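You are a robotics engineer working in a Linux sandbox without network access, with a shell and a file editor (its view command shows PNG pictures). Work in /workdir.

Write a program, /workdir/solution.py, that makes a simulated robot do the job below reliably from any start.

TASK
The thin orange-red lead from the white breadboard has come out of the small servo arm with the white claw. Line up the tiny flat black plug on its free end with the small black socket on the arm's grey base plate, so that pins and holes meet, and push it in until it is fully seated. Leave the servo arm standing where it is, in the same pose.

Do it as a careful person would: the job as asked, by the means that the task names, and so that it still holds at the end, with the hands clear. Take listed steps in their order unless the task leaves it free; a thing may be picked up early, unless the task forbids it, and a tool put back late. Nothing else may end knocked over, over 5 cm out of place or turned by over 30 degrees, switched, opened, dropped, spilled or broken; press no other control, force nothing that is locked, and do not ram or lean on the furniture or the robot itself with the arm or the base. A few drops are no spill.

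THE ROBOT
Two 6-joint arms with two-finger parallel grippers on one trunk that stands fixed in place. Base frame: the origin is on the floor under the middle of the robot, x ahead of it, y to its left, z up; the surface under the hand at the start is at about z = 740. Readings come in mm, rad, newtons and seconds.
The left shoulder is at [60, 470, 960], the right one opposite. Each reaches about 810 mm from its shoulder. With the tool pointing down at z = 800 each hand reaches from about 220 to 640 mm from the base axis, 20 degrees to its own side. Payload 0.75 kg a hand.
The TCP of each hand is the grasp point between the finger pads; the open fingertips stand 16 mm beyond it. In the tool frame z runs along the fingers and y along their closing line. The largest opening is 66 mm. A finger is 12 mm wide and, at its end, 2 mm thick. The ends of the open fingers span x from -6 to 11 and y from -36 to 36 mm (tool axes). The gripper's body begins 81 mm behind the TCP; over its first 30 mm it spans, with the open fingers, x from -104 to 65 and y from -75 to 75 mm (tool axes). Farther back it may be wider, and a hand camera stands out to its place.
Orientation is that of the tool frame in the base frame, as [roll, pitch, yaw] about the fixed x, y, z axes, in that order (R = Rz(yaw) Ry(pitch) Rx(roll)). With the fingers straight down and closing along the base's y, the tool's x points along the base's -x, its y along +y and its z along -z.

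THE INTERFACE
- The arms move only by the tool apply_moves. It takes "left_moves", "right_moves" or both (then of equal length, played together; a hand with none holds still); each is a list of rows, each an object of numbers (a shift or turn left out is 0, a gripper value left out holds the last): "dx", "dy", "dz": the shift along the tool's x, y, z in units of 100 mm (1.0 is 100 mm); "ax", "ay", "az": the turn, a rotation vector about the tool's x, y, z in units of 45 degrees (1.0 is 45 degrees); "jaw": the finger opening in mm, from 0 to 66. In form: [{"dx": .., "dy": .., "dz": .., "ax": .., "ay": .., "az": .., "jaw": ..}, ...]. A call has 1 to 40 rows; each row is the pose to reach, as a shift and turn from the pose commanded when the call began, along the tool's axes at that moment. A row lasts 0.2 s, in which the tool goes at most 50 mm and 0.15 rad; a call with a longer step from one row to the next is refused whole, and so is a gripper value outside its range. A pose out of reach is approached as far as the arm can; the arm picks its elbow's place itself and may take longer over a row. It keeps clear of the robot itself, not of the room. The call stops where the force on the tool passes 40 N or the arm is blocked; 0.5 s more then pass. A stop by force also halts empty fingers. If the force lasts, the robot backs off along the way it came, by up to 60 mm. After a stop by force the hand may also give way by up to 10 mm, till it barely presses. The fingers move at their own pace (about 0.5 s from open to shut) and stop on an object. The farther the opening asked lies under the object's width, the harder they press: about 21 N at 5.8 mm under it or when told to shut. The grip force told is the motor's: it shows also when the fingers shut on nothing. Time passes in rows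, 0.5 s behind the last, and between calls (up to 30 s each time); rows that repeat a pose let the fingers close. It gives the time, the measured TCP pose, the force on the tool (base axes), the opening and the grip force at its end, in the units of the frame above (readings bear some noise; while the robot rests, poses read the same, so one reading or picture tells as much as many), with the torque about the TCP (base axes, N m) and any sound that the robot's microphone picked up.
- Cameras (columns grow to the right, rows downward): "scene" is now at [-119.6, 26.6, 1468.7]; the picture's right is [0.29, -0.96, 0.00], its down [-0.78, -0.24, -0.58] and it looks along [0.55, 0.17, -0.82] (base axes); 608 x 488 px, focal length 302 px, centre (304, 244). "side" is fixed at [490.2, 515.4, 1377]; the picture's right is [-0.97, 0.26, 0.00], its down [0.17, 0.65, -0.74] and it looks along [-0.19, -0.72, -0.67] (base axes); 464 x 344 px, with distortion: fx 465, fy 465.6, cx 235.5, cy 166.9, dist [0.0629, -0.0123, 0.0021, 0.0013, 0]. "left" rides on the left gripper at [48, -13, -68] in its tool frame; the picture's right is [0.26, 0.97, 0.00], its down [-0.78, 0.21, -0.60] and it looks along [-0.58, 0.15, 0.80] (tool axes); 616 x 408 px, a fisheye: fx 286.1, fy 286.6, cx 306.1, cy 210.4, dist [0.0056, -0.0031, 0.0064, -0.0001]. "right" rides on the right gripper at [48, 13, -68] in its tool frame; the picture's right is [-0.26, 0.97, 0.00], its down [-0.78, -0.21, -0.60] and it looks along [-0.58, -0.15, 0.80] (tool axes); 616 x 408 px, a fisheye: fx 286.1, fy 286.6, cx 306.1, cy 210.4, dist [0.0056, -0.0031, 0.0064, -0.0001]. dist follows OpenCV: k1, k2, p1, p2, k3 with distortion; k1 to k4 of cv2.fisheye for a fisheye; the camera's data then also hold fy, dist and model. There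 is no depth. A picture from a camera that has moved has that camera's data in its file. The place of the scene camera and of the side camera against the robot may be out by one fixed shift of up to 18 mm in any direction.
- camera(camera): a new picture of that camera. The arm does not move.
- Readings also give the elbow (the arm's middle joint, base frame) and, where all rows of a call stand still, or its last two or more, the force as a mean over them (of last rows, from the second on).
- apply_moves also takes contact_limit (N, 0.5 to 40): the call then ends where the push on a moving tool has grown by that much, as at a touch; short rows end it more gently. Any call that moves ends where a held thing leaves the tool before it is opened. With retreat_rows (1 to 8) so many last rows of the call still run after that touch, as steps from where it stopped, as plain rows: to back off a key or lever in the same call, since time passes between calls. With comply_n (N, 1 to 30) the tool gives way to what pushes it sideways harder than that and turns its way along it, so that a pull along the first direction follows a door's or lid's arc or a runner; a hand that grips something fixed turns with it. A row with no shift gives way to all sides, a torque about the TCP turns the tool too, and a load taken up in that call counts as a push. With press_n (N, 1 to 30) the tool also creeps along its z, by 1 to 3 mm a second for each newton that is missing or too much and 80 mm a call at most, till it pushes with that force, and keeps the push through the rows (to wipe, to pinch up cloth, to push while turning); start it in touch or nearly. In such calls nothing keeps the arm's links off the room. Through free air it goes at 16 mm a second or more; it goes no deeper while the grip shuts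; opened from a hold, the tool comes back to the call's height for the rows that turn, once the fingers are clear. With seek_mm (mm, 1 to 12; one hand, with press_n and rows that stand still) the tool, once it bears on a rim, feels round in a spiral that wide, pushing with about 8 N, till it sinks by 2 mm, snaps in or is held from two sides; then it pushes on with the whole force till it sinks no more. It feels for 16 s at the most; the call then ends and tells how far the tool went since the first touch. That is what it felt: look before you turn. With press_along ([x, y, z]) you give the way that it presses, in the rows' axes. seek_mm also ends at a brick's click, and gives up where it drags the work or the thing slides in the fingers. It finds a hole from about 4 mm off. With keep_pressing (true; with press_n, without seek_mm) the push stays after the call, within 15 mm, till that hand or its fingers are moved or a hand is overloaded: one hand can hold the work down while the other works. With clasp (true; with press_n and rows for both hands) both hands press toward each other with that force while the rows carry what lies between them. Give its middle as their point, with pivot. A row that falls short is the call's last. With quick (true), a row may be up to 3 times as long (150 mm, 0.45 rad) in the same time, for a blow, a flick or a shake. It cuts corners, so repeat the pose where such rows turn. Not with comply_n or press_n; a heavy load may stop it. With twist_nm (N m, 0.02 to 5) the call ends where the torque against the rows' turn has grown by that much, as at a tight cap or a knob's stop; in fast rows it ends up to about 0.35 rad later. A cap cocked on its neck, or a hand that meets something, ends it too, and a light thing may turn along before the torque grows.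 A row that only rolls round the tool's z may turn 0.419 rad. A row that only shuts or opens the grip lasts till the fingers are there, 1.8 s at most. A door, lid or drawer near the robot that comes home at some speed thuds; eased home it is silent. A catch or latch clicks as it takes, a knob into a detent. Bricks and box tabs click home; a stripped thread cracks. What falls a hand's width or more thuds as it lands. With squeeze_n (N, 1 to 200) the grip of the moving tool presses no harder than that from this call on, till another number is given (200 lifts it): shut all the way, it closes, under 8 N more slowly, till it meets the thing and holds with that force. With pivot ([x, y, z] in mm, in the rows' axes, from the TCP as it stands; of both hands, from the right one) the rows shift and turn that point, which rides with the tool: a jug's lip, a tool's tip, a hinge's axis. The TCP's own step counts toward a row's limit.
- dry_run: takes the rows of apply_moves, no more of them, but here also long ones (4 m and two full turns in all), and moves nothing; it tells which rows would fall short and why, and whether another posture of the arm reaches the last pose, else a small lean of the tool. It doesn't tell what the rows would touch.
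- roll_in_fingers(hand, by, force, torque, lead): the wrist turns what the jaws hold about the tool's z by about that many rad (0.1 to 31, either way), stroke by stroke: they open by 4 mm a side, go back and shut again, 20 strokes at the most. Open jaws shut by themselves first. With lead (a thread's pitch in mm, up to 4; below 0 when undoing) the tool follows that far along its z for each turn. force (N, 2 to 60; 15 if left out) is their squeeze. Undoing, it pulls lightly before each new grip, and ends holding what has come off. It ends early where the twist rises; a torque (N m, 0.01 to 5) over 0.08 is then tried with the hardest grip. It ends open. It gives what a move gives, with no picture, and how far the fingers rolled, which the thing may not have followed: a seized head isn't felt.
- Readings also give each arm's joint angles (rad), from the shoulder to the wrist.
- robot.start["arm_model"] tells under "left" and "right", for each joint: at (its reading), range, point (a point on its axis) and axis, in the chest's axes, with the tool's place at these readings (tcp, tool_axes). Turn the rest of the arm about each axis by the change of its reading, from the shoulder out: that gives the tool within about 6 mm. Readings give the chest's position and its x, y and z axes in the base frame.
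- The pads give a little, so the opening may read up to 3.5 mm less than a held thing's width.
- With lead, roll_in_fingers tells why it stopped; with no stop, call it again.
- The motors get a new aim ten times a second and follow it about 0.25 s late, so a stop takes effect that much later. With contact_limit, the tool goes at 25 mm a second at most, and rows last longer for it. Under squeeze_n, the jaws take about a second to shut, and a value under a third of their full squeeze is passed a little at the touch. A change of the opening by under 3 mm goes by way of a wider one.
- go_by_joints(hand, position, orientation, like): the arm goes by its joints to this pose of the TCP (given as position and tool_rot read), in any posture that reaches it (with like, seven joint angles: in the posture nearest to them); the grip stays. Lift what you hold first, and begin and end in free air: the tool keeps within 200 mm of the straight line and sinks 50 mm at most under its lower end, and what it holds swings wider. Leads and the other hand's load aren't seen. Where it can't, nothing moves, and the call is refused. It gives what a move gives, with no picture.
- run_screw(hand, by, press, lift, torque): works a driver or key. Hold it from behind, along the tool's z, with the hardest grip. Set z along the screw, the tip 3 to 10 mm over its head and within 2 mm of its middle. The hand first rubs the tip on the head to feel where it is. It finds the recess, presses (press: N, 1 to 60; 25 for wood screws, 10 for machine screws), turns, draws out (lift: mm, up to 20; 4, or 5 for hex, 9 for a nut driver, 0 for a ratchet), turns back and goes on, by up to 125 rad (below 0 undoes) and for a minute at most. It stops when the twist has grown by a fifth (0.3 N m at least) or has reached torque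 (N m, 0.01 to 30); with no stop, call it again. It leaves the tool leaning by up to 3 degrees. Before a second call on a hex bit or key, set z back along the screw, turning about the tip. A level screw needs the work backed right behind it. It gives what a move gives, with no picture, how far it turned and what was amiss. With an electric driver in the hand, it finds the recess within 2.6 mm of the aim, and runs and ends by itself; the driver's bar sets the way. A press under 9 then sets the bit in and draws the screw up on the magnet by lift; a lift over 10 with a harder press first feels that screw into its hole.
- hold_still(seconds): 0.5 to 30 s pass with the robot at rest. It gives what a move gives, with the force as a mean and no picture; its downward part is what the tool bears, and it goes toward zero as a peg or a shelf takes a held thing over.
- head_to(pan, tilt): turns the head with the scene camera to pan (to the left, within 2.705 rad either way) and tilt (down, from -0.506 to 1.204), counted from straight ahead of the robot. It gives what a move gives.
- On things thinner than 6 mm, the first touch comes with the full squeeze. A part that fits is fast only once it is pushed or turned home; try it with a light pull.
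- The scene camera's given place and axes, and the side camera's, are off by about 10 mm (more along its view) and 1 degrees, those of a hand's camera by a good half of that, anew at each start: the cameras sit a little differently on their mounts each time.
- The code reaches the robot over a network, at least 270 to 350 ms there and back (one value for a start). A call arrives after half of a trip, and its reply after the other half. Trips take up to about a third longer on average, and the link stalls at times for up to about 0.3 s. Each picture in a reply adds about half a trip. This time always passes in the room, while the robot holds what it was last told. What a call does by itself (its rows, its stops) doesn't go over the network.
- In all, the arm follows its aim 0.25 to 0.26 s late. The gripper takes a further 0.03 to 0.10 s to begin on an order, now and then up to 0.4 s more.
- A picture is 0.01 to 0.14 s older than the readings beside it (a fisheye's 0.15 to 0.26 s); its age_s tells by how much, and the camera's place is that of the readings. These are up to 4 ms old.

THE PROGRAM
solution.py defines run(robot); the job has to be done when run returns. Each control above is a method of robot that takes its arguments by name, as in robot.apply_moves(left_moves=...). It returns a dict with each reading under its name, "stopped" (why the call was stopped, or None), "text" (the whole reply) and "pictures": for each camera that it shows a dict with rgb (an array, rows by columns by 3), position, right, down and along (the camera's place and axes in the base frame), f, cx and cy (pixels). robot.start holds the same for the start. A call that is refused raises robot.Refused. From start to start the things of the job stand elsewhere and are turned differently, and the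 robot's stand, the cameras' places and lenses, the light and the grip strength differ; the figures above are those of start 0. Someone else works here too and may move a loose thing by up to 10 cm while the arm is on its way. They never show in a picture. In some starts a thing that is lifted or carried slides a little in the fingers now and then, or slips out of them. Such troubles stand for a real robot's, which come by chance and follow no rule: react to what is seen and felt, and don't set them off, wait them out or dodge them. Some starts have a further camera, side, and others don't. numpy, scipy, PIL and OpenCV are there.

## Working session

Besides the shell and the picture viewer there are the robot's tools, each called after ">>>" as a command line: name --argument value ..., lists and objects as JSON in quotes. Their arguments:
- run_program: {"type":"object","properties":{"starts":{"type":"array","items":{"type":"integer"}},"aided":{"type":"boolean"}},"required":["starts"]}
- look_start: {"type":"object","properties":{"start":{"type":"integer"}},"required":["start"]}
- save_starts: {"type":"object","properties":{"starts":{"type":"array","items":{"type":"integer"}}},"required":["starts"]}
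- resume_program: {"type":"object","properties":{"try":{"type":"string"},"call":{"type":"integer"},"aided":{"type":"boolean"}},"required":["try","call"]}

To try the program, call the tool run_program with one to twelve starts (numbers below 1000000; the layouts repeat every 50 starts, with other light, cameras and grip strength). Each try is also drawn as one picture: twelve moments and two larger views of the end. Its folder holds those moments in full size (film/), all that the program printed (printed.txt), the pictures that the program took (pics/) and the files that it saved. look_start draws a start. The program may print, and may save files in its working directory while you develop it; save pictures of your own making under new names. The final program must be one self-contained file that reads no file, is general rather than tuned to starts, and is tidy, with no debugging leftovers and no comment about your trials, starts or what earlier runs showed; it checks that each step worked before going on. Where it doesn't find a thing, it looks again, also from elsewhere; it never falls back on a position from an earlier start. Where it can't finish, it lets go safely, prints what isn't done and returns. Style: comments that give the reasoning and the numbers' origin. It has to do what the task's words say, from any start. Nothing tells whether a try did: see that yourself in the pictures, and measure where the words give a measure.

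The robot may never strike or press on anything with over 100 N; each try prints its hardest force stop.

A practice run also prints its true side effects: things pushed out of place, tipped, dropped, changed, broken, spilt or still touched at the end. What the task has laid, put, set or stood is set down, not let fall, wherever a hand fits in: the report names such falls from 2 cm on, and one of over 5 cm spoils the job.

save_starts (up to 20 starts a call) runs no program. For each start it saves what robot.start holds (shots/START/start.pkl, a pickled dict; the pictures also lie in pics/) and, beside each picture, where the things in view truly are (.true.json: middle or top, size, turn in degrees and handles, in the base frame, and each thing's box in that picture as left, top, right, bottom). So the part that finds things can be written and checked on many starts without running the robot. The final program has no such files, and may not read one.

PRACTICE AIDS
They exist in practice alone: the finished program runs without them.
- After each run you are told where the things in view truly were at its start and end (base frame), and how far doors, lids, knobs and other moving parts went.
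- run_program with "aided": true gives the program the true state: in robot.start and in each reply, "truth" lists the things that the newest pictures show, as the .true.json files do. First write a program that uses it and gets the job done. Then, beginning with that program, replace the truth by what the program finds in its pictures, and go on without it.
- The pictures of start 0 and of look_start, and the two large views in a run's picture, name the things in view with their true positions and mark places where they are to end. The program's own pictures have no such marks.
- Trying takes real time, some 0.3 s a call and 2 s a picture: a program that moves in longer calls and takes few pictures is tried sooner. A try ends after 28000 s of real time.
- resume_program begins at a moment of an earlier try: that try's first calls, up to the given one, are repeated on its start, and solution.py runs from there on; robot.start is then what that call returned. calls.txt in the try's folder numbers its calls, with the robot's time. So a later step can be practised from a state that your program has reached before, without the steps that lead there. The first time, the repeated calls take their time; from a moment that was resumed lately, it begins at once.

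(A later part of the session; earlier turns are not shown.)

View /tmp/m.png

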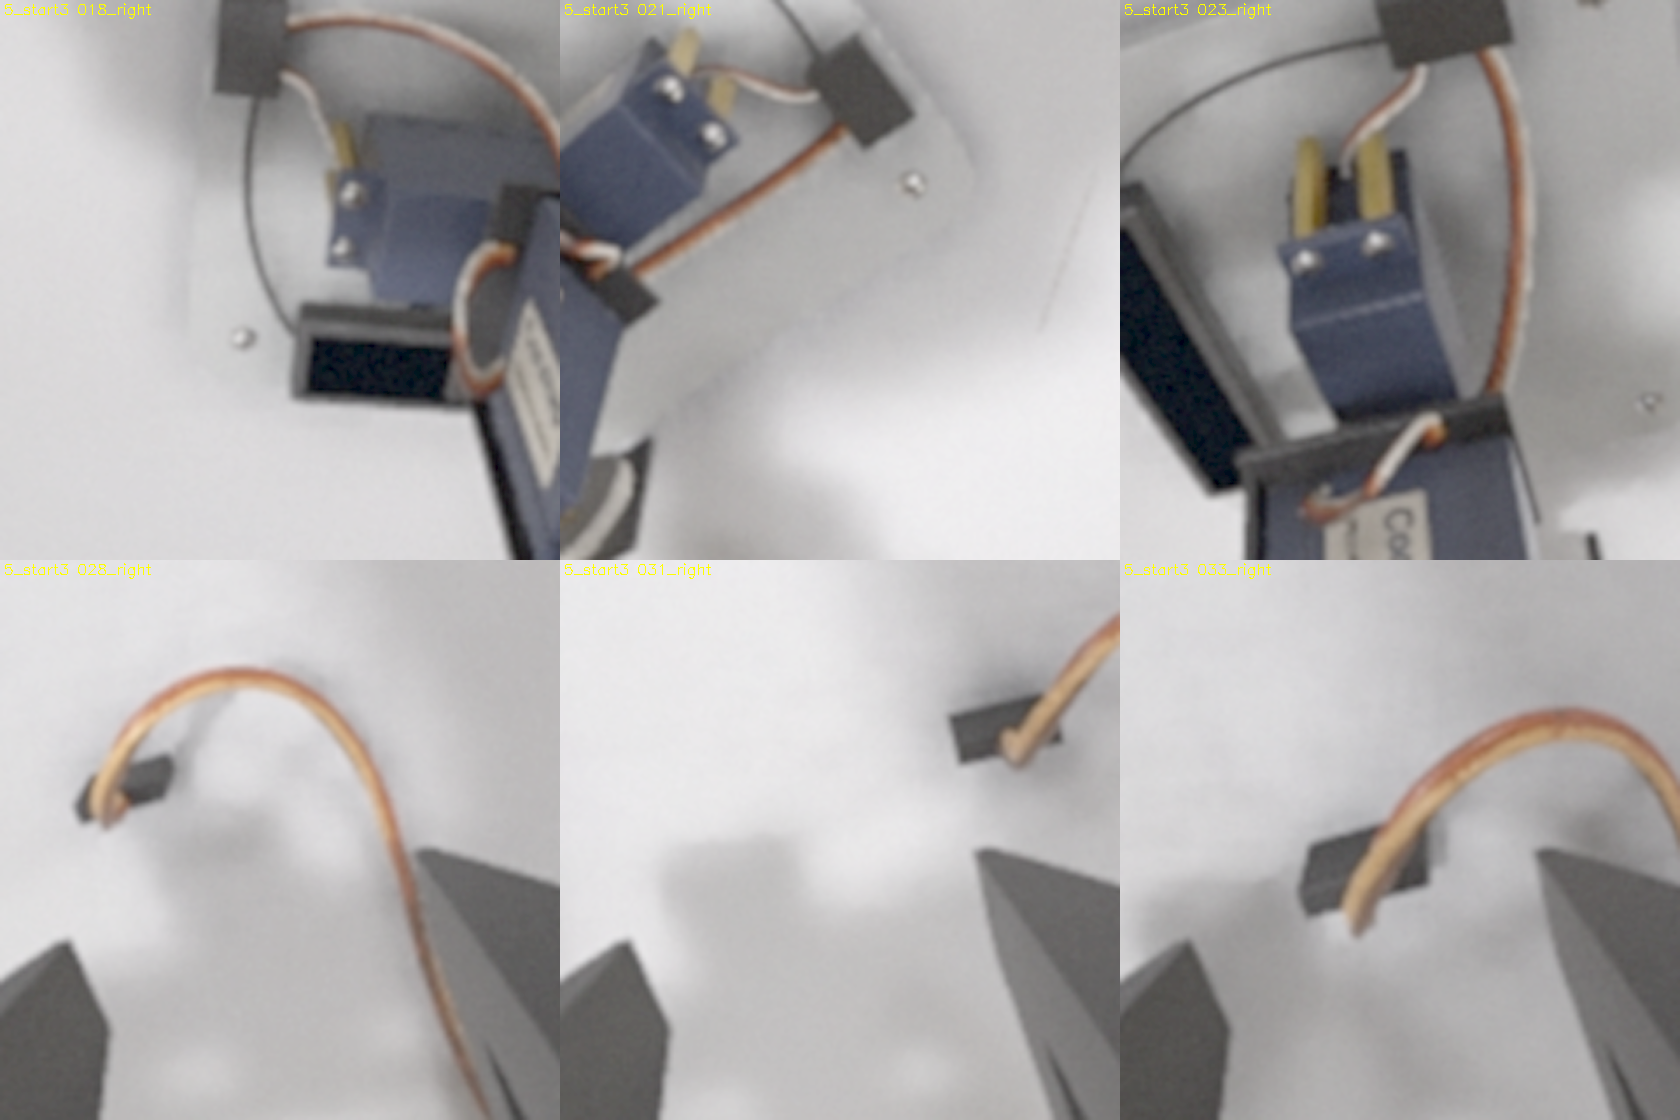

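```bash
cd /workdir; ls; ls dev dev/src; cat dev/src/*.py
```

```text
dev
pics
runs
shots
solution.py
start0
summ.py
dev:
ba.py
base0.py
cal.py
dyn.py
e1.py
e2.py
e3.py
fing.py
fing2.py
lib.py
mont.py
rigfit.py
rigfit2.py
src
util.py
x0.py
x1.py

dev/src:
10_geom.py
20_view.py
30_rig.py
40_plug.py
50_arm.py
import itertools

import cv2
import numpy as np
from scipy.ndimage import gaussian_filter1d, map_coordinates
from scipy.spatial.transform import Rotation

TABLE = 740.0
HANDS = ("left", "right")


class Failed(Exception):
    """A step did not work; the message says what was seen or felt."""


# ---------------------------------------------------------------- poses
# Poses are 4 x 4 matrices in mm. A "twist" is a shift and a rotation vector.

def pose(at=(0, 0, 0), axes=None):
    out = np.eye(4)
    out[:3, 3] = at
    if axes is not None:
        out[:3, :3] = axes
    return out


def turn(x=0.0, y=0.0, z=0.0):
    return cv2.Rodrigues(np.array([x, y, z], float))[0]


def from_twist(twist):
    return pose(twist[:3], turn(*twist[3:6]))


def to_twist(frame):
    return np.r_[frame[:3, 3], Rotation.from_matrix(frame[:3, :3]).as_rotvec()]


def inv(frame):
    return pose(-frame[:3, :3].T @ frame[:3, 3], frame[:3, :3].T)


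def apply(frame, points):
    return np.asarray(points, float) @ frame[:3, :3].T + frame[:3, 3]


def shifted(frame, by):
    return pose(frame[:3, 3] + by, frame[:3, :3])


def unit(v):
    return v / (np.linalg.norm(v, axis=-1, keepdims=True) + 1e-12)


def wrap(angle):
    return (angle + np.pi) % (2 * np.pi) - np.pi


def pointing_down(heading, lean=0.0):
    """Tool axes: fingers down, tipped by lean toward heading, where the hand's camera looks."""
    return turn(z=heading) @ turn(y=np.pi - lean)


# ---------------------------------------------------------------- pictures

class View:
    """One picture with its lens; frame is the camera's pose in the base frame."""

    def __init__(self, picture):
        self.rgb = np.asarray(picture["rgb"], np.float32)
        self.grey = self.rgb.mean(axis=2)
        self.focal = np.array([picture["f"], picture.get("fy", picture["f"])])
        self.centre = np.array([picture["cx"], picture["cy"]])
        self.fisheye = picture.get("model") == "fisheye"
        self.dist = np.asarray(picture.get("dist", np.zeros(4)), float)
        axes = np.stack([picture[k] for k in ("right", "down", "along")], axis=1)
        self.frame = pose(picture["position"], Rotation.from_matrix(axes).as_matrix())
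        rows, cols = np.indices(self.grey.shape)
        self.free = np.ones(self.grey.shape, np.uint8)
        if self.fisheye:
            # The image circle ends 314 px from the centre.
            self.free[np.hypot(cols - self.centre[0], rows - self.centre[1]) > 305] = 0

    def _stretch(self, angle):
        return np.polyval(np.r_[self.dist[3::-1], 1.0], angle * angle)

    def pixels(self, points):
        """Pixels of points given in the camera's axes."""
        xy = points[..., :2]
        if self.fisheye:
            r = np.linalg.norm(xy, axis=-1) + 1e-9
            angle = np.arctan2(r, points[..., 2])
            scale = angle * self._stretch(np.minimum(angle, 1.3)) / r
        else:
            scale = 1 / np.maximum(points[..., 2], 1.0)
        return xy * scale[..., None] * self.focal + self.centre

    def rays(self, pixels):
        """Unit rays, in the camera's axes."""
        xy = (np.asarray(pixels, float) - self.centre) / self.focal
        if not self.fisheye:
            return unit(np.concatenate([xy, np.ones_like(xy[..., :1])], axis=-1))
        bent = angle = np.linalg.norm(xy, axis=-1, keepdims=True) + 1e-9
        for _ in range(4):
            angle = bent / self._stretch(np.minimum(angle, 1.3))
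        return np.concatenate([xy / bent * np.sin(angle), np.cos(angle)], axis=-1)

    def project(self, points):
        return self.pixels(apply(inv(self.frame), points))

    def on_level(self, pixels, z):
        rays = self.rays(pixels) @ self.frame[:3, :3].T
        reach = (z - self.frame[2, 3]) / np.minimum(rays[..., 2:], -1e-3)
        return self.frame[:3, 3] + reach * rays

    def sees(self, pixels):
        return sample(self.free, pixels, order=0, mode="constant") > 0

    def edges(self, pixels, normals, reach):
        """Offset along each normal to the best dark-to-bright step, and its slope."""
        steps = np.arange(-reach - 2, reach + 2.01, 0.5)
        line = pixels[:, None] + steps[None, :, None] * normals[:, None]
        side = (normals[:, ::-1] * [1, -1])[:, None]
        profile = sum(sample(self.grey, line + k * side) for k in (-0.7, 0, 0.7)) / 3
        slope = 2 * gaussian_filter1d(profile, 1.6, axis=1, order=1, mode="nearest")
        near = np.exp(-0.5 * (steps / (1.2 * reach)) ** 2)
        best = np.argmax((slope * near)[:, 4:-4], axis=1) + 4
        left, top, right = (slope[np.arange(len(pixels)), best + k] for k in (-1, 0, 1))
        vertex = 0.5 * (left - right) / np.minimum(left - 2 * top + right, -1e-6)
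        return steps[best] + 0.5 * np.clip(vertex, -1.5, 1.5), top


def sample(image, pixels, order=1, mode="nearest"):
    return map_coordinates(image, [pixels[..., 1], pixels[..., 0]], order=order, mode=mode)


def hits(origin, rays, boxes, grow=0.0):
    """Distance along each ray to each box [low corner, high corner]; inf for a miss."""
    rays = np.where(np.abs(rays) < 1e-9, 1e-9, rays)[:, None]
    a, b = (boxes[:, 0] - grow - origin) / rays, (boxes[:, 1] + grow - origin) / rays
    enter, leave = np.minimum(a, b).max(axis=2), np.maximum(a, b).min(axis=2)
    return np.where((enter < leave) & (leave > 0), enter, np.inf)


def box_outline(box, eye, spacing):
    """Points on the outline of a box seen from eye, and directions that run round it."""
    points, tangents = [], []
    facing = np.array([eye < box[0], eye > box[1]])
    for a in range(3):
        b, c = (a + 1) % 3, (a + 2) % 3
        count = max(int((box[1, a] - box[0, a]) / spacing), 1)
        for i, j in itertools.product((0, 1), repeat=2):
            if facing[i, b] == facing[j, c]:
                continue
            edge = np.empty((count, 3))
            edge[:, a] = np.linspace(box[0, a], box[1, a], count + 2)[1:-1]
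            edge[:, b], edge[:, c] = box[i, b], box[j, c]
            along = np.eye(3)[a]
            along *= np.sign(np.cross(edge[0] - eye, along) @ (edge[0] - box.mean(axis=0)))
            points.append(edge)
            tangents.append(np.tile(along, (count, 1)))
    return np.vstack(points), np.vstack(tangents)


def outline_pixels(view, in_camera, points, tangents):
    """Pixels of outline points and their outward normals."""
    pixels = view.pixels(apply(in_camera, points))
    along = unit(view.pixels(apply(in_camera, points + 0.1 * tangents)) - pixels)
    return pixels, along[:, ::-1] * [-1, 1]


def fit_outlines(sights, spread, reaches, start=None):
    """Finds the parameters that lay dark outlines on the edges in the pictures.

    A sight is (view, place, outline): place(parameters) gives the thing's pose in the
    camera and outline(that pose) its outline. spread is each parameter's prior deviation
    from zero, and reaches are the search widths in px, round by round. Returns the
    parameters, their covariance and the share of the outline that lies on an edge.
    """
    spread = np.asarray(spread, float)
    x = np.zeros(len(spread)) if start is None else np.array(start, float)
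    for reach in reaches:
        normal, pull, on_edge = np.diag(spread ** -2.0), -x / spread ** 2, [np.zeros(1)]
        noise = max(0.4, reach / 5)
        for view, place, outline in sights:
            points, tangents = outline(place(x))
            if not len(points):
                continue
            pixels, normals = outline_pixels(view, place(x), points, tangents)
            offset, slope = view.edges(pixels, normals, reach)
            moved = np.stack([apply(place(x + step), points) for step in 1e-4 * np.eye(len(x))])
            jacobian = ((view.pixels(moved) - pixels) * normals).sum(axis=2).T / 1e-4
            # Grain gives slopes of up to 4 grey levels a pixel; outliers fade out.
            weight = np.clip((slope - 4) / 10, 0, 1) / (1 + (offset / (2 * noise)) ** 2) ** 2
            normal += jacobian.T @ (jacobian * weight[:, None]) / noise ** 2
            pull += jacobian.T @ (weight * offset) / noise ** 2
            on_edge.append((slope > 6) & (np.abs(offset) < 1.0))
        x = x + np.linalg.solve(normal, pull)
    return x, np.linalg.inv(normal), np.concatenate(on_edge).mean()


# ---------------------------------------------------------------- the fingers
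# Triangulated from hand pictures at several openings, in tool axes, for the finger on
# the +y side with the jaws shut. Its inner face leans back by 6 degrees.

FINGER_EDGES = [([7.2, -0.1, 16.0], [1.6, -0.1, 16.0], 8),
                ([-1.46, 0.24, 12.73], [-24.34, 6.61, -50.0], 16),
                ([16.75, 17.73, -20.0], [9.88, 3.14, 14.0], 12)]
FINGER_BLADE = np.array([[9.5, 0, 16], [-0.3, 0, 16], [9.5, 2.3, 16], [-0.3, 2.3, 16],
                         [-31, 8.5, -68], [-31, 30, -68], [21, 5.8, -42], [21, 27, -42]])
FINGER_ROOT = np.array([[x, y, z] for y in (6.0, 34.0) for x, z in
                        ((20, -40), (27, -44), (31, -50), (32, -58), (25, -75), (-31, -75))])


def nominal_mount(hand):
    """The hand camera in the tool frame, as the robot's description gives it."""
    side = 1 if hand == "right" else -1
    along, right = np.array([-0.577, -0.153 * side, 0.802]), np.array([-0.256 * side, 0.967, 0])
    axes = np.stack([right, np.cross(along, right), along], axis=1)
    return pose([47.6, 12.6 * side, -67.7], Rotation.from_matrix(axes).as_matrix())


def finger_outline(opening):
    points, tangents = [], []
    for side, (a, b, count) in itertools.product((-1, 1), FINGER_EDGES):
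        points.append((np.linspace(a, b, count) + [0, opening / 2, 0]) * [1, side, 1])
        tangents.append(np.tile(unit(np.subtract(b, a)) * [side, 1, side], (count, 1)))
    return np.vstack(points), np.vstack(tangents)


def finger_mask(view, mount, opening):
    mask = np.zeros(view.grey.shape, np.uint8)
    for side, part in itertools.product((-1, 1), (FINGER_BLADE, FINGER_ROOT)):
        corners = apply(inv(mount), (part + [0, opening / 2, 0]) * [1, side, 1])
        for trio in itertools.combinations(corners, 3):
            rim = np.vstack([np.linspace(trio[k - 1], trio[k], 8) for k in range(3)])
            cv2.fillPoly(mask, [np.round(8 * view.pixels(rim)).astype(np.int32)], 1, shift=3)
    return mask


def fit_mount(hand, shots):
    """The camera's true place in the tool frame from (view, opening) pairs, and the fit's share."""
    nominal = nominal_mount(hand)
    shifts = np.array(list(itertools.product(range(-10, 11, 2), range(-10, 11, 2),
                                             range(-24, 25, 4))), float)
    score = np.zeros(len(shifts))
    sights = []
    for view, opening in shots:
        outline = finger_outline(opening)
        _, normals = outline_pixels(view, inv(nominal), *outline)
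        pixels = view.pixels(apply(inv(nominal), outline[0]) - shifts[:, None])
        bright = (view.grey > 0.45 * np.percentile(view.grey, 85)).astype(np.float32)
        bright = cv2.GaussianBlur(bright, (0, 0), 3)
        score += (sample(bright, pixels + 5 * normals) - sample(bright, pixels - 5 * normals)).mean(axis=1)
        sights.append((view, lambda x: inv(nominal @ from_twist(x)), lambda _, o=outline: o))
    x, _, share = fit_outlines(sights, [4, 4, 8, 0.007, 0.007, 0.007], (12, 8, 5, 3, 2, 2),
                               np.r_[shifts[np.argmax(score)], 0, 0, 0])
    return nominal @ from_twist(x), share


# ---------------------------------------------------------------- the servo arm
# Its dark parts as boxes (low corner, high corner), triangulated from hand pictures and
# scaled to its 120 x 110 mm plate. Origin: on the bench under the turntable's axis;
# x points to the claw.

RIG = np.array([
    [-57.9, 12.2, 9.2, -46.3, 29.7, 15.7],     # socket
    [-37.8, -52.7, 9.2, 37.5, -32.5, 16.6],    # display
    [-29.7, -9.8, 9.2, 10.1, 9.6, 45.3],       # base servo
    [-37.0, -9.0, 35.5, 17.2, 9.0, 38.0],      # its flange
    [-15.9, -22.3, 53.0, 15.6, 16.6, 54.6],    # turntable
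    [-9.7, -20.2, 56.2, 9.7, 15.6, 95.2],      # shoulder servo
    [-12.8, -22.3, 53.2, 12.5, -20.7, 103.2],  # its bracket
    [-10.7, 23.2, 75.0, 36.1, 24.8, 96.1],     # boom: two cheeks, front and servo
    [-10.8, -24.8, 75.0, 34.6, -23.2, 96.0],
    [34.0, -38.7, 74.0, 35.8, 24.7, 97.1],
    [35.8, -29.8, 75.7, 71.9, 9.7, 95.1],
    [-36.5, -7.7, 9.2, 17.3, 7.7, 35.1],       # from here on rough hulls of posts, knob, wrist
    [-8.6, -20.2, 95.6, 8.6, 8.6, 102.3],
    [-6.7, -36.5, 79.3, 6.7, -25.0, 92.7],
    [35.5, -36.5, 77.4, 64.3, 17.3, 93.7],
    [72.0, -21.1, 63.0, 120.0, 21.1, 91.8]]).reshape(-1, 2, 3)
RIG_SHARP = 11
CLAW = np.array([[[120.0, -34, 78], [172, 34, 98]]])
PLATE = np.array([[[-60.0, -55, 0], [60, 55, 9]]])


def rig_outline(view):
    def outline(in_camera):
        eye = inv(in_camera)[:3, 3]
        parts = [box_outline(box, eye, 3.0 if k else 1.0) for k, box in enumerate(RIG[:RIG_SHARP])]
        points, tangents = (np.vstack(part) for part in zip(*parts))
        pixels, normals = outline_pixels(view, in_camera, points, tangents)
        keep = view.sees(pixels - 2 * normals)
        for out in (1.0, 3.5):
            # An edge counts only where something bright lies behind it.
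            beside = pixels + out * normals
            keep &= view.sees(beside)
            keep &= np.isinf(hits(eye, view.rays(beside) @ in_camera[:3, :3], RIG)).all(axis=1)
        return points[keep], tangents[keep]
    return outline


# ---------------------------------------------------------------- the plug
# A block of 3 x 12 x 12 mm. Its axes: x through the flat faces, z toward the lead.

PLUG = np.array([[-1.5, -6.0, -6.0], [1.5, 6.0, 6.0]])


def lead_mask(view):
    """Pixels clearly more orange than the bench, whatever the camera's colour cast."""
    rgb = cv2.GaussianBlur(view.rgb, (0, 0), 0.7)
    bench = np.median(rgb[(view.free > 0) & (view.grey >= np.percentile(view.grey, 60))], axis=0)
    red, green, blue = np.moveaxis(rgb / bench, 2, 0)
    return (red - blue > 0.12) & (red > 1.25 * blue) & (red > green)


def plug_outline(view):
    covered = cv2.dilate(lead_mask(view).astype(np.uint8), np.ones((5, 5)))

    def outline(in_camera):
        points, tangents = box_outline(PLUG, inv(in_camera)[:3, 3], 0.8)
        pixels, normals = outline_pixels(view, in_camera, points, tangents)
        keep = view.sees(pixels) & view.sees(pixels + 2.5 * normals)
        keep &= sample(covered, pixels, order=0) == 0
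        return points[keep], tangents[keep]
    return outline


# ---------------------------------------------------------------- an arm

class Arm:
    def __init__(self, link, hand):
        self.link, self.hand = link, hand
        self.side = 1 if hand == "right" else -1
        model = link.robot.start["arm_model"][hand]
        points = np.array(model["point"])
        self.shoulder = points[1] + link.robot.start["chest position"]
        self.lengths = np.linalg.norm(np.diff([points[1], points[3], points[5], model["tcp"]], axis=0), axis=1)
        self.crank = np.arccos((points[3, 2] - points[1, 2]) / self.lengths[0]) - model["at"][1]
        self.limits = np.delete(model["range"], 2, axis=0)
        self.mount = nominal_mount(hand)
        self.error = np.zeros(9)
        self.command = None
        self.lag = np.array([[0.0035, 0.046, 0.012, 0.004, 0.007, 0.005], [-0.0035, 0.005, -0.002, -0.004, -0.005, -0.005]])

    def forward(self, q):
        yawed = turn(z=self.side * q[0])
        forearm = yawed @ turn(y=q[1] + q[2])
        tool = forearm @ turn(z=self.side * q[3]) @ turn(y=q[4]) @ turn(z=self.side * q[5])
        links = np.array([(yawed @ turn(y=q[1] + self.crank))[:, 2], forearm[:, 2], tool[:, 2]])
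        return pose(self.shoulder + self.lengths @ links, tool)

    def inverse(self, tool):
        upper, fore, hand = self.lengths
        wrist = tool[:3, 3] - hand * tool[:3, 2] - self.shoulder
        bend = np.arccos(np.clip((wrist @ wrist - upper ** 2 - fore ** 2) / (2 * upper * fore), -1, 1))
        yaw = np.arctan2(wrist[1], wrist[0])
        pitch = np.arctan2(np.hypot(*wrist[:2]), wrist[2]) - np.arctan2(fore * np.sin(bend), upper + fore * np.cos(bend))
        rest = (turn(z=yaw) @ turn(y=pitch + bend)).T @ tool[:3, :3]
        return np.array([self.side * yaw, pitch - self.crank, bend + self.crank,
                         self.side * np.arctan2(rest[1, 2], rest[0, 2]), np.arccos(np.clip(rest[2, 2], -1, 1)),
                         self.side * np.arctan2(rest[2, 1], -rest[2, 0])])

    def true_pose(self, q, error=None):
        error = self.error if error is None else error
        return shifted(self.forward(q + error[:6]), error[6:9])

    def joints_for(self, tool):
        return self.inverse(shifted(tool, -self.error[6:9])) - self.error[:6]

    def reading(self, name):
        return self.link.state[f"{self.hand}_{name}"]

    @property
    def joints(self):
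        return self.inverse(pose(self.reading("position"), Rotation.from_euler("xyz", self.reading("tool_rot")).as_matrix()))

    @property
    def tool(self):
        return self.true_pose(self.joints)

    @property
    def opening(self):
        return self.reading("gripper_width")

    def anchor(self, q):
        target = self.forward(q)
        self.link.call("go_by_joints", hand=self.hand, position=target[:3, 3].tolist(),
                       orientation=Rotation.from_matrix(target[:3, :3]).as_euler("xyz").tolist(),
                       like=np.insert(q, 2, 0).tolist())
        self.command = np.array(q)

    def play(self, path, jaw=None, **options):
        origin = inv(self.forward(self.command))
        rows = []
        for q in path:
            step = to_twist(origin @ self.forward(q)) / np.repeat([100, np.pi / 4], 3)
            rows.append(dict(zip(("dx", "dy", "dz", "ax", "ay", "az"), step.tolist())))
            if jaw is not None:
                rows[-1]["jaw"] = float(jaw)
        reply = self.link.call("apply_moves", **{f"{self.hand}_moves": rows}, **options)
        self.command = np.array(path[-1])
        return reply

    def move(self, target, jaw=None, pace=30.0, **options):
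        start, goal = self.tool, self.joints_for(target)
        way = to_twist(inv(start) @ target)
        count = int(max(np.linalg.norm(way[:3]) / pace, np.linalg.norm(way[3:]) / 0.1)) + 1
        lag = np.where(goal > self.joints, self.lag[1], self.lag[0])
        path = [self.joints_for(start @ from_twist(way * (k + 1) / count)) - lag for k in range(count)]
        return self.play(path + path[-1:], jaw, **options)

    def grip(self, jaw, rows=3, **options):
        return self.play([self.command] * rows, jaw, **options)

    def look(self, tag=""):
        view = self.link.picture(self.hand, tag)
        view.joints = self.joints
        view.frame = self.tool @ self.mount
        view.free[cv2.dilate(finger_mask(view, self.mount, self.opening), np.ones((3, 3))) > 0] = 0
        return view


class Link:
    def __init__(self, robot):
        self.robot, self.state = robot, robot.start
        self.log=[]; self.truth={}; self.n=0
        self.note(robot.start)

    def note(self,o):
        for t in o.get('truth',[]): self.truth[t['name']]=t

    def call(self, name, **arguments):
        self.state = getattr(self.robot, name)(**arguments); self.note(self.state); self.n+=1
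        return self.state

    def picture(self, camera, tag=""):
        o=self.robot.camera(camera=camera); self.note(o); self.n+=1
        self.log.append(dict(cam=camera,tag=tag,n=self.n,pic=o['pictures'][camera],state={k:v for k,v in self.state.items() if k not in('pictures','arm_model')},truth=dict(self.truth)))
        return View(o["pictures"][camera])
```

```bash
cd /workdir/dev; cat x0.py x1.py; cat util.py lib.py mont.py; cat ../runs/005_start3/printed.txt; cat ../runs/005_start3/calls.txt
```

```text
import pickle
np.set_printoptions(precision=2,suppress=True,linewidth=200)
def tw(T):
    t=to_twist(T); return np.r_[t[:3],np.degrees(t[3:])]
def rigtruth(L):
    r=L.truth['servo claw rig']; return pose(r['centre'][:2]+[740],turn(z=np.radians(r['yaw'])))
def pt(L):
    p=L.truth['servo lead rig plug']; r=L.truth['servo claw rig']; return f"plug {p['centre']} inrig {apply(inv(rigtruth(L)),p['centre'])} yaw {p['yaw']} tilt {p['tilt']} {p['foot_top_z']} rig {r['centre']} {r['yaw']}"
def sight(arm,rig,tag='rig',reaches=(20,15,10,7,5,3,2,2),spread=[10,10,10,.06,.06,.06]):
    v=arm.look(tag); T0=inv(v.frame)@rig@pose([-52,21,16]); B=pose([52,-21,-16])
    x,C,sh=fit_outlines([(v,lambda x:T0@from_twist(x)@B,rig_outline(v))],spread,reaches)
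    print('sight',x[:3],np.degrees(x[3:]),round(sh,2))
    return v.joints,rig@inv(T0@from_twist(x)@B)@inv(arm.mount)
def calib(arm,S):
    from scipy.optimize import least_squares
    pr=np.array([.004,.004,.004,.04,.04,.04,4,4,4])
    f=lambda e:np.r_[np.concatenate([tw(inv(arm.true_pose(q,e))@t)*[3,3,3,5,5,5] for q,t in S]),e/pr]
    s=least_squares(f,arm.error,x_scale=pr); arm.error=s.x; print('calib',np.degrees(s.x[:6]),s.x[6:],np.abs(s.fun).max())
def settle(arm,T,tol=0.7,n=8,jaw=None):
    goal=arm.joints_for(T)
    for k in range(n):
        e=tw(inv(T)@arm.tool); print('  settle',e,(1000*(arm.joints-arm.command)).round(1))
        if np.linalg.norm(e[:3])<tol: break
        d=goal-arm.joints; back=np.array([.012,.0,.02,.015,.02,.015])*np.sign(arm.dirs)
        c=arm.command+0.8*d
        arm.play([c-back*2-[0,.065,0,0,0,0],c-back*2-[0,.065,0,0,0,0],c-back-[0,.02,0,0,0,0],c,c],jaw)
def run(robot):
    L=Link(robot); A=Arm(L,'right'); O=Arm(L,'left'); rig=rigtruth(L); A.dirs=np.ones(6)
    try:
        O.anchor(O.inverse(pose([300,250,950],pointing_down(0)))); A.anchor(A.inverse(pose([330,-280,950],pointing_down(0))))
        for a in (A,O):
            sh=[]
            for j in(66,30): a.grip(j); sh.append((L.picture(a.hand,'finger'),a.opening))
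            a.mount,s=fit_mount(a.hand,sh); print('mount',s)
        A.grip(60);S=[]
        for p,hd,ln in (([-40,0,150],0,0),([-50,20,130],-1.2,0.1),([-50,10,130],1.2,0.1),([-60,10,100],0,0.3)):
            A.move(rig@pose(p,pointing_down(hd,ln)));S.append(sight(A,rig));calib(A,S)
        p=L.truth['servo lead rig plug']; plug=pose(p['centre'],turn(z=np.radians(p['yaw'])))
        A.move(rig@pose([-60,10,160],pointing_down(0)))
        G=pose([0,0,2],pointing_down(0,0))@pose([-4.6,0,-16])
        A.move(shifted(plug@G,[0,0,130]),jaw=30)
        V=[]
        for d in ([-15,15,50],[15,-15,40],[0,0,15]):
            A.move(shifted(plug@G,d),pace=15); v=A.look('plug'); V.append((v,lambda x,T=inv(v.frame)@plug:T@from_twist(x),plug_outline(v)))
        x,C,s=fit_outlines(V,[3,3,3,.1,.1,.1],(8,6,4,3,2,2)); print('plug',x[:3],np.degrees(x[3:]),s,np.sqrt(np.diag(C)))
        plug=plug@from_twist(x)
        pickle.dump(dict(A=(A.mount,A.error,A.command),O=(O.mount,O.error,O.command),plug=plug,start={k:robot.start[k] for k in('arm_model','chest position')},S=S),open('state.pkl','wb')); print('calls',L.n)
        G=pose([0,0,1.5],pointing_down(0,0))@pose([-4.6,0,-16])
        A.move(plug@G,pace=5); settle(A,plug@G); A.look('pre'); print(pt(L))
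        A.grip(0,5); print(L.state['text']); A.look('held'); print(pt(L))
        A.move(shifted(plug@G,[0,0,60]),pace=10); A.look('held'); print(pt(L),A.tool[:3,3],A.opening)
    finally: pickle.dump(L.log,open('log.pkl','wb'))
import sys; sys.path.insert(0,'/workdir/dev')
import pickle,glob,json,numpy as np,cv2
from mont import mont
from scipy.spatial.transform import Rotation as Rot
np.set_printoptions(precision=2,suppress=True,linewidth=180)
def load(n):
    return pickle.load(open(glob.glob(f'/workdir/runs/{n:03d}_*')[0]+'/log.pkl','rb'))
def gam(im,g=0.55): return (255*(im/255.)**g).astype(np.uint8)
def bgr(e): return np.ascontiguousarray(e['pic']['rgb'][:,:,::-1])
def truth(s):
    T={}
    for f in glob.glob(f'/workdir/shots/{s}/pics/*.true.json'):
        for t in json.load(open(f))['things']: T[t['name']]=t
    return T
def shot(s): return pickle.load(open(f'/workdir/shots/{s}/start.pkl','rb'))
def grid(im,x0,y0,x1,y1,k,step=20):
    o=cv2.resize(im[y0:y1,x0:x1],None,fx=k,fy=k,interpolation=cv2.INTER_CUBIC)
    for x in range((x0+step-1)//step*step,x1,step):
        X=int((x-x0+.5)*k); cv2.putText(o,str(x),(X-12,10),0,0.35,(255,0,0),1)
        for y in range((y0+step-1)//step*step,y1,step):
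            Y=int((y-y0+.5)*k); cv2.drawMarker(o,(X,Y),(255,255,0),0,5,1); cv2.putText(o,str(y),(0,Y+3),0,0.35,(255,0,0),1)
    return o
K=dict(f=286.1,fy=286.6,cx=306.1,cy=210.4,dist=[0.0056,-0.0031,0.0064,-0.0001])
def fproj(P,K=K):
    P=np.asarray(P,float); r=np.hypot(P[...,0],P[...,1])+1e-12; t=np.arctan2(r,P[...,2]); k=K['dist']; t2=t*t
    d=t*(1+t2*(k[0]+t2*(k[1]+t2*(k[2]+t2*k[3]))))/r
    return np.stack([K['f']*d*P[...,0]+K['cx'],K['fy']*d*P[...,1]+K['cy']],-1)
def fray(uv,K=K):
    uv=np.asarray(uv,float); x=(uv[...,0]-K['cx'])/K['f']; y=(uv[...,1]-K['cy'])/K['fy']; d=np.hypot(x,y)+1e-12; t=d.copy(); k=K['dist']
    for _ in range(6): t2=t*t; t=d/(1+t2*(k[0]+t2*(k[1]+t2*(k[2]+t2*k[3]))))
    return np.stack([x/d*np.sin(t),y/d*np.sin(t),np.cos(t)],-1)
def campose(p):
    R=np.stack([p['right'],p['down'],p['along']],1); return np.array(p['position'],float),Rot.from_matrix(R).as_matrix()
def Rz(a): return Rot.from_euler('z',a).as_matrix()
def Ex(w): return Rot.from_rotvec(w).as_matrix()
def Lg(R): return Rot.from_matrix(R).as_rotvec()
import glob as _g
from util import *
for _f in sorted(_g.glob('/workdir/dev/src/*.py')): exec(compile(open(_f).read(),_f,'exec'))
def toolpose(st,h): return pose(st[h+'_position'],Rotation.from_euler('xyz',st[h+'_tool_rot']).as_matrix())
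def show(v,pts=None,k=1,crop=None,g=0.6,cols=None,mask=None):
    im=gam(np.ascontiguousarray(v.rgb[:,:,::-1]),g)
    if mask is not None:
        im=im.copy(); cv2.drawContours(im,cv2.findContours(mask.astype(np.uint8),cv2.RETR_LIST,cv2.CHAIN_APPROX_NONE)[0],-1,(255,100,0),1)
    x0,y0,x1,y1=[int(a) for a in crop] if crop is not None else (0,0,im.shape[1],im.shape[0])
    im=cv2.warpAffine(im,np.array([[k,0,(.5-x0)*k-.5],[0,k,(.5-y0)*k-.5]]),(int((x1-x0)*k),int((y1-y0)*k)),flags=cv2.INTER_CUBIC)
    if pts is not None:
        for i,p in enumerate(pts):
            if np.all(np.abs(p)<3000): cv2.circle(im,(int(round((p[0]-x0+.5)*k-.5)),int(round((p[1]-y0+.5)*k-.5))),1 if k>1.5 else 0,(0,255,0) if cols is None else cols[i],-1)
    return im
def tw(T):
    t=to_twist(T); return np.r_[t[:3],np.degrees(t[3:])]
import sys,cv2,numpy as np,glob
def mont(ims,cols,out='/tmp/m.png',labels=None):
    h=max(i.shape[0] for i in ims);w=max(i.shape[1] for i in ims)
    rows=(len(ims)+cols-1)//cols
    M=np.zeros((rows*h,cols*w,3),np.uint8)
    for k,i in enumerate(ims):
        if i.ndim==2:i=cv2.cvtColor(i,cv2.COLOR_GRAY2BGR)
        M[k//cols*h:k//cols*h+i.shape[0],k%cols*w:k%cols*w+i.shape[1]]=i
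        if labels: cv2.putText(M,str(labels[k]),(k%cols*w+3,k//cols*h+14),0,0.5,(0,255,255),1)
    cv2.imwrite(out,M)
if __name__=='__main__':
    cols=int(sys.argv[1]);a=sys.argv[2:];crop=None
    if a[0].startswith('c:'): crop=[float(x) for x in a[0][2:].split(',')];a=a[1:]
    ims=[cv2.imread(f) for f in a]
    if crop:
        x0,y0,x1,y1=map(int,crop[:4]);ims=[cv2.resize(i[y0:y1,x0:x1],None,fx=crop[4],fy=crop[4],interpolation=cv2.INTER_CUBIC) for i in ims]
        if len(crop)>5: ims=[(255*(i/255.)**crop[5]).astype(np.uint8) for i in ims]
    mont(ims,cols,labels=[f.split('/')[-3][-8:]+' '+f.split('/')[-1][:-4] if f.count('/')>1 else f for f in a])
mount 0.9241379310344827
mount 0.9586206896551724
sight [ 2.53  3.2  -0.03] [ 0.24 -1.83  3.3 ] 0.84
calib [-0.06  0.06 -0.03 -0.52  1.68  3.41] [6.16 2.73 0.04] 1.5393109688131417
sight [1.32 1.55 0.41] [0.34 0.14 0.11] 0.87
calib [ 0.08  0.01  0.09 -0.6   1.6   3.64] [6.61 1.38 0.  ] 2.6453387691170938
sight [ 0.76 -1.47 -0.5 ] [-0.11 -0.22 -0.08] 0.86
calib [ 0.08 -0.07  0.09 -0.59  1.81  3.63] [ 6.79  1.9  -0.47] 2.813252595479014
sight [-1.14  0.21 -0.09] [-0.07  0.06  0.19] 0.83
calib [ 0.1  -0.11 -0.09 -0.54  2.01  3.67] [ 6.76  1.52 -1.6 ] 3.223091052416153
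plug [-0.11 -0.15  0.48] [ 0.12 -2.35 -0.12] 0.992 [0.07 0.03 0.18 0.01 0.01 0.01]
calls 27
  settle [ 0.49  0.49  2.2   0.18  0.22 -0.34] [-1.5 51.8 -5.3  0.8  8.7  2.8]
Traceback (most recent call last):
  File "solution.py", line 491, in run
    A.move(plug@G,pace=5); settle(A,plug@G); A.look('pre'); print(pt(L))
                           ~~~~~~^^^^^^^^^^
  File "solution.py", line 468, in settle
    arm.play([c-back*2-[0,.065,0,0,0,0],c-back*2-[0,.065,0,0,0,0],c-back-[0,.02,0,0,0,0],c,c],jaw)
    ~~~~~~~~^^^^^^^^^^^^^^^^^^^^^^^^^^^^^^^^^^^^^^^^^^^^^^^^^^^^^^^^^^^^^^^^^^^^^^^^^^^^^^^^^^^^^^
  File "solution.py", line 402, in play
    reply = self.link.call("apply_moves", **{f"{self.hand}_moves": rows}, **options)
  File "solution.py", line 435, in call
    self.state = getattr(self.robot, name)(**arguments); self.note(self.state); self.n+=1
                 ~~~~~~~~~~~~~~~~~~~~~~~~~^^^^^^^^^^^^^
Refused: row 1 steps farther than a row can; nothing moved
1 2.3 s go_by_joints
2 3.8 s go_by_joints
3 5.2 s apply_moves
4 5.5 s camera
5 7.2 s apply_moves
6 7.5 s camera
7 9.1 s apply_moves
8 9.5 s camera
9 11.2 s apply_moves
10 11.5 s camera
11 13.4 s apply_moves
12 16.0 s apply_moves
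13 16.3 s camera
14 20.0 s apply_moves
15 20.3 s camera
16 26.3 s apply_moves
17 26.6 s camera
18 30.5 s apply_moves
19 30.8 s camera
20 32.8 s apply_moves
21 35.0 s apply_moves
22 37.2 s apply_moves
23 37.5 s camera
24 39.4 s apply_moves
25 39.7 s camera
26 41.5 s apply_moves
27 41.8 s camera
28 43.6 s apply_moves
```

```bash
cd /workdir; ls runs/005_start3/pics; python3 dev/mont.py 3 $(ls runs/005_start3/pics/*right.png | tail -7)
```

```text
000_left.json
000_left.png
000_right.json
000_right.png
000_scene.json
000_scene.png
000_side.json
000_side.png
005_right.json
005_right.png
007_right.json
007_right.png
009_left.json
009_left.png
012_left.json
012_left.png
015_right.json
015_right.png
018_right.json
018_right.png
021_right.json
021_right.png
023_right.json
023_right.png
028_right.json
028_right.png
031_right.json
031_right.png
033_right.json
033_right.png
```

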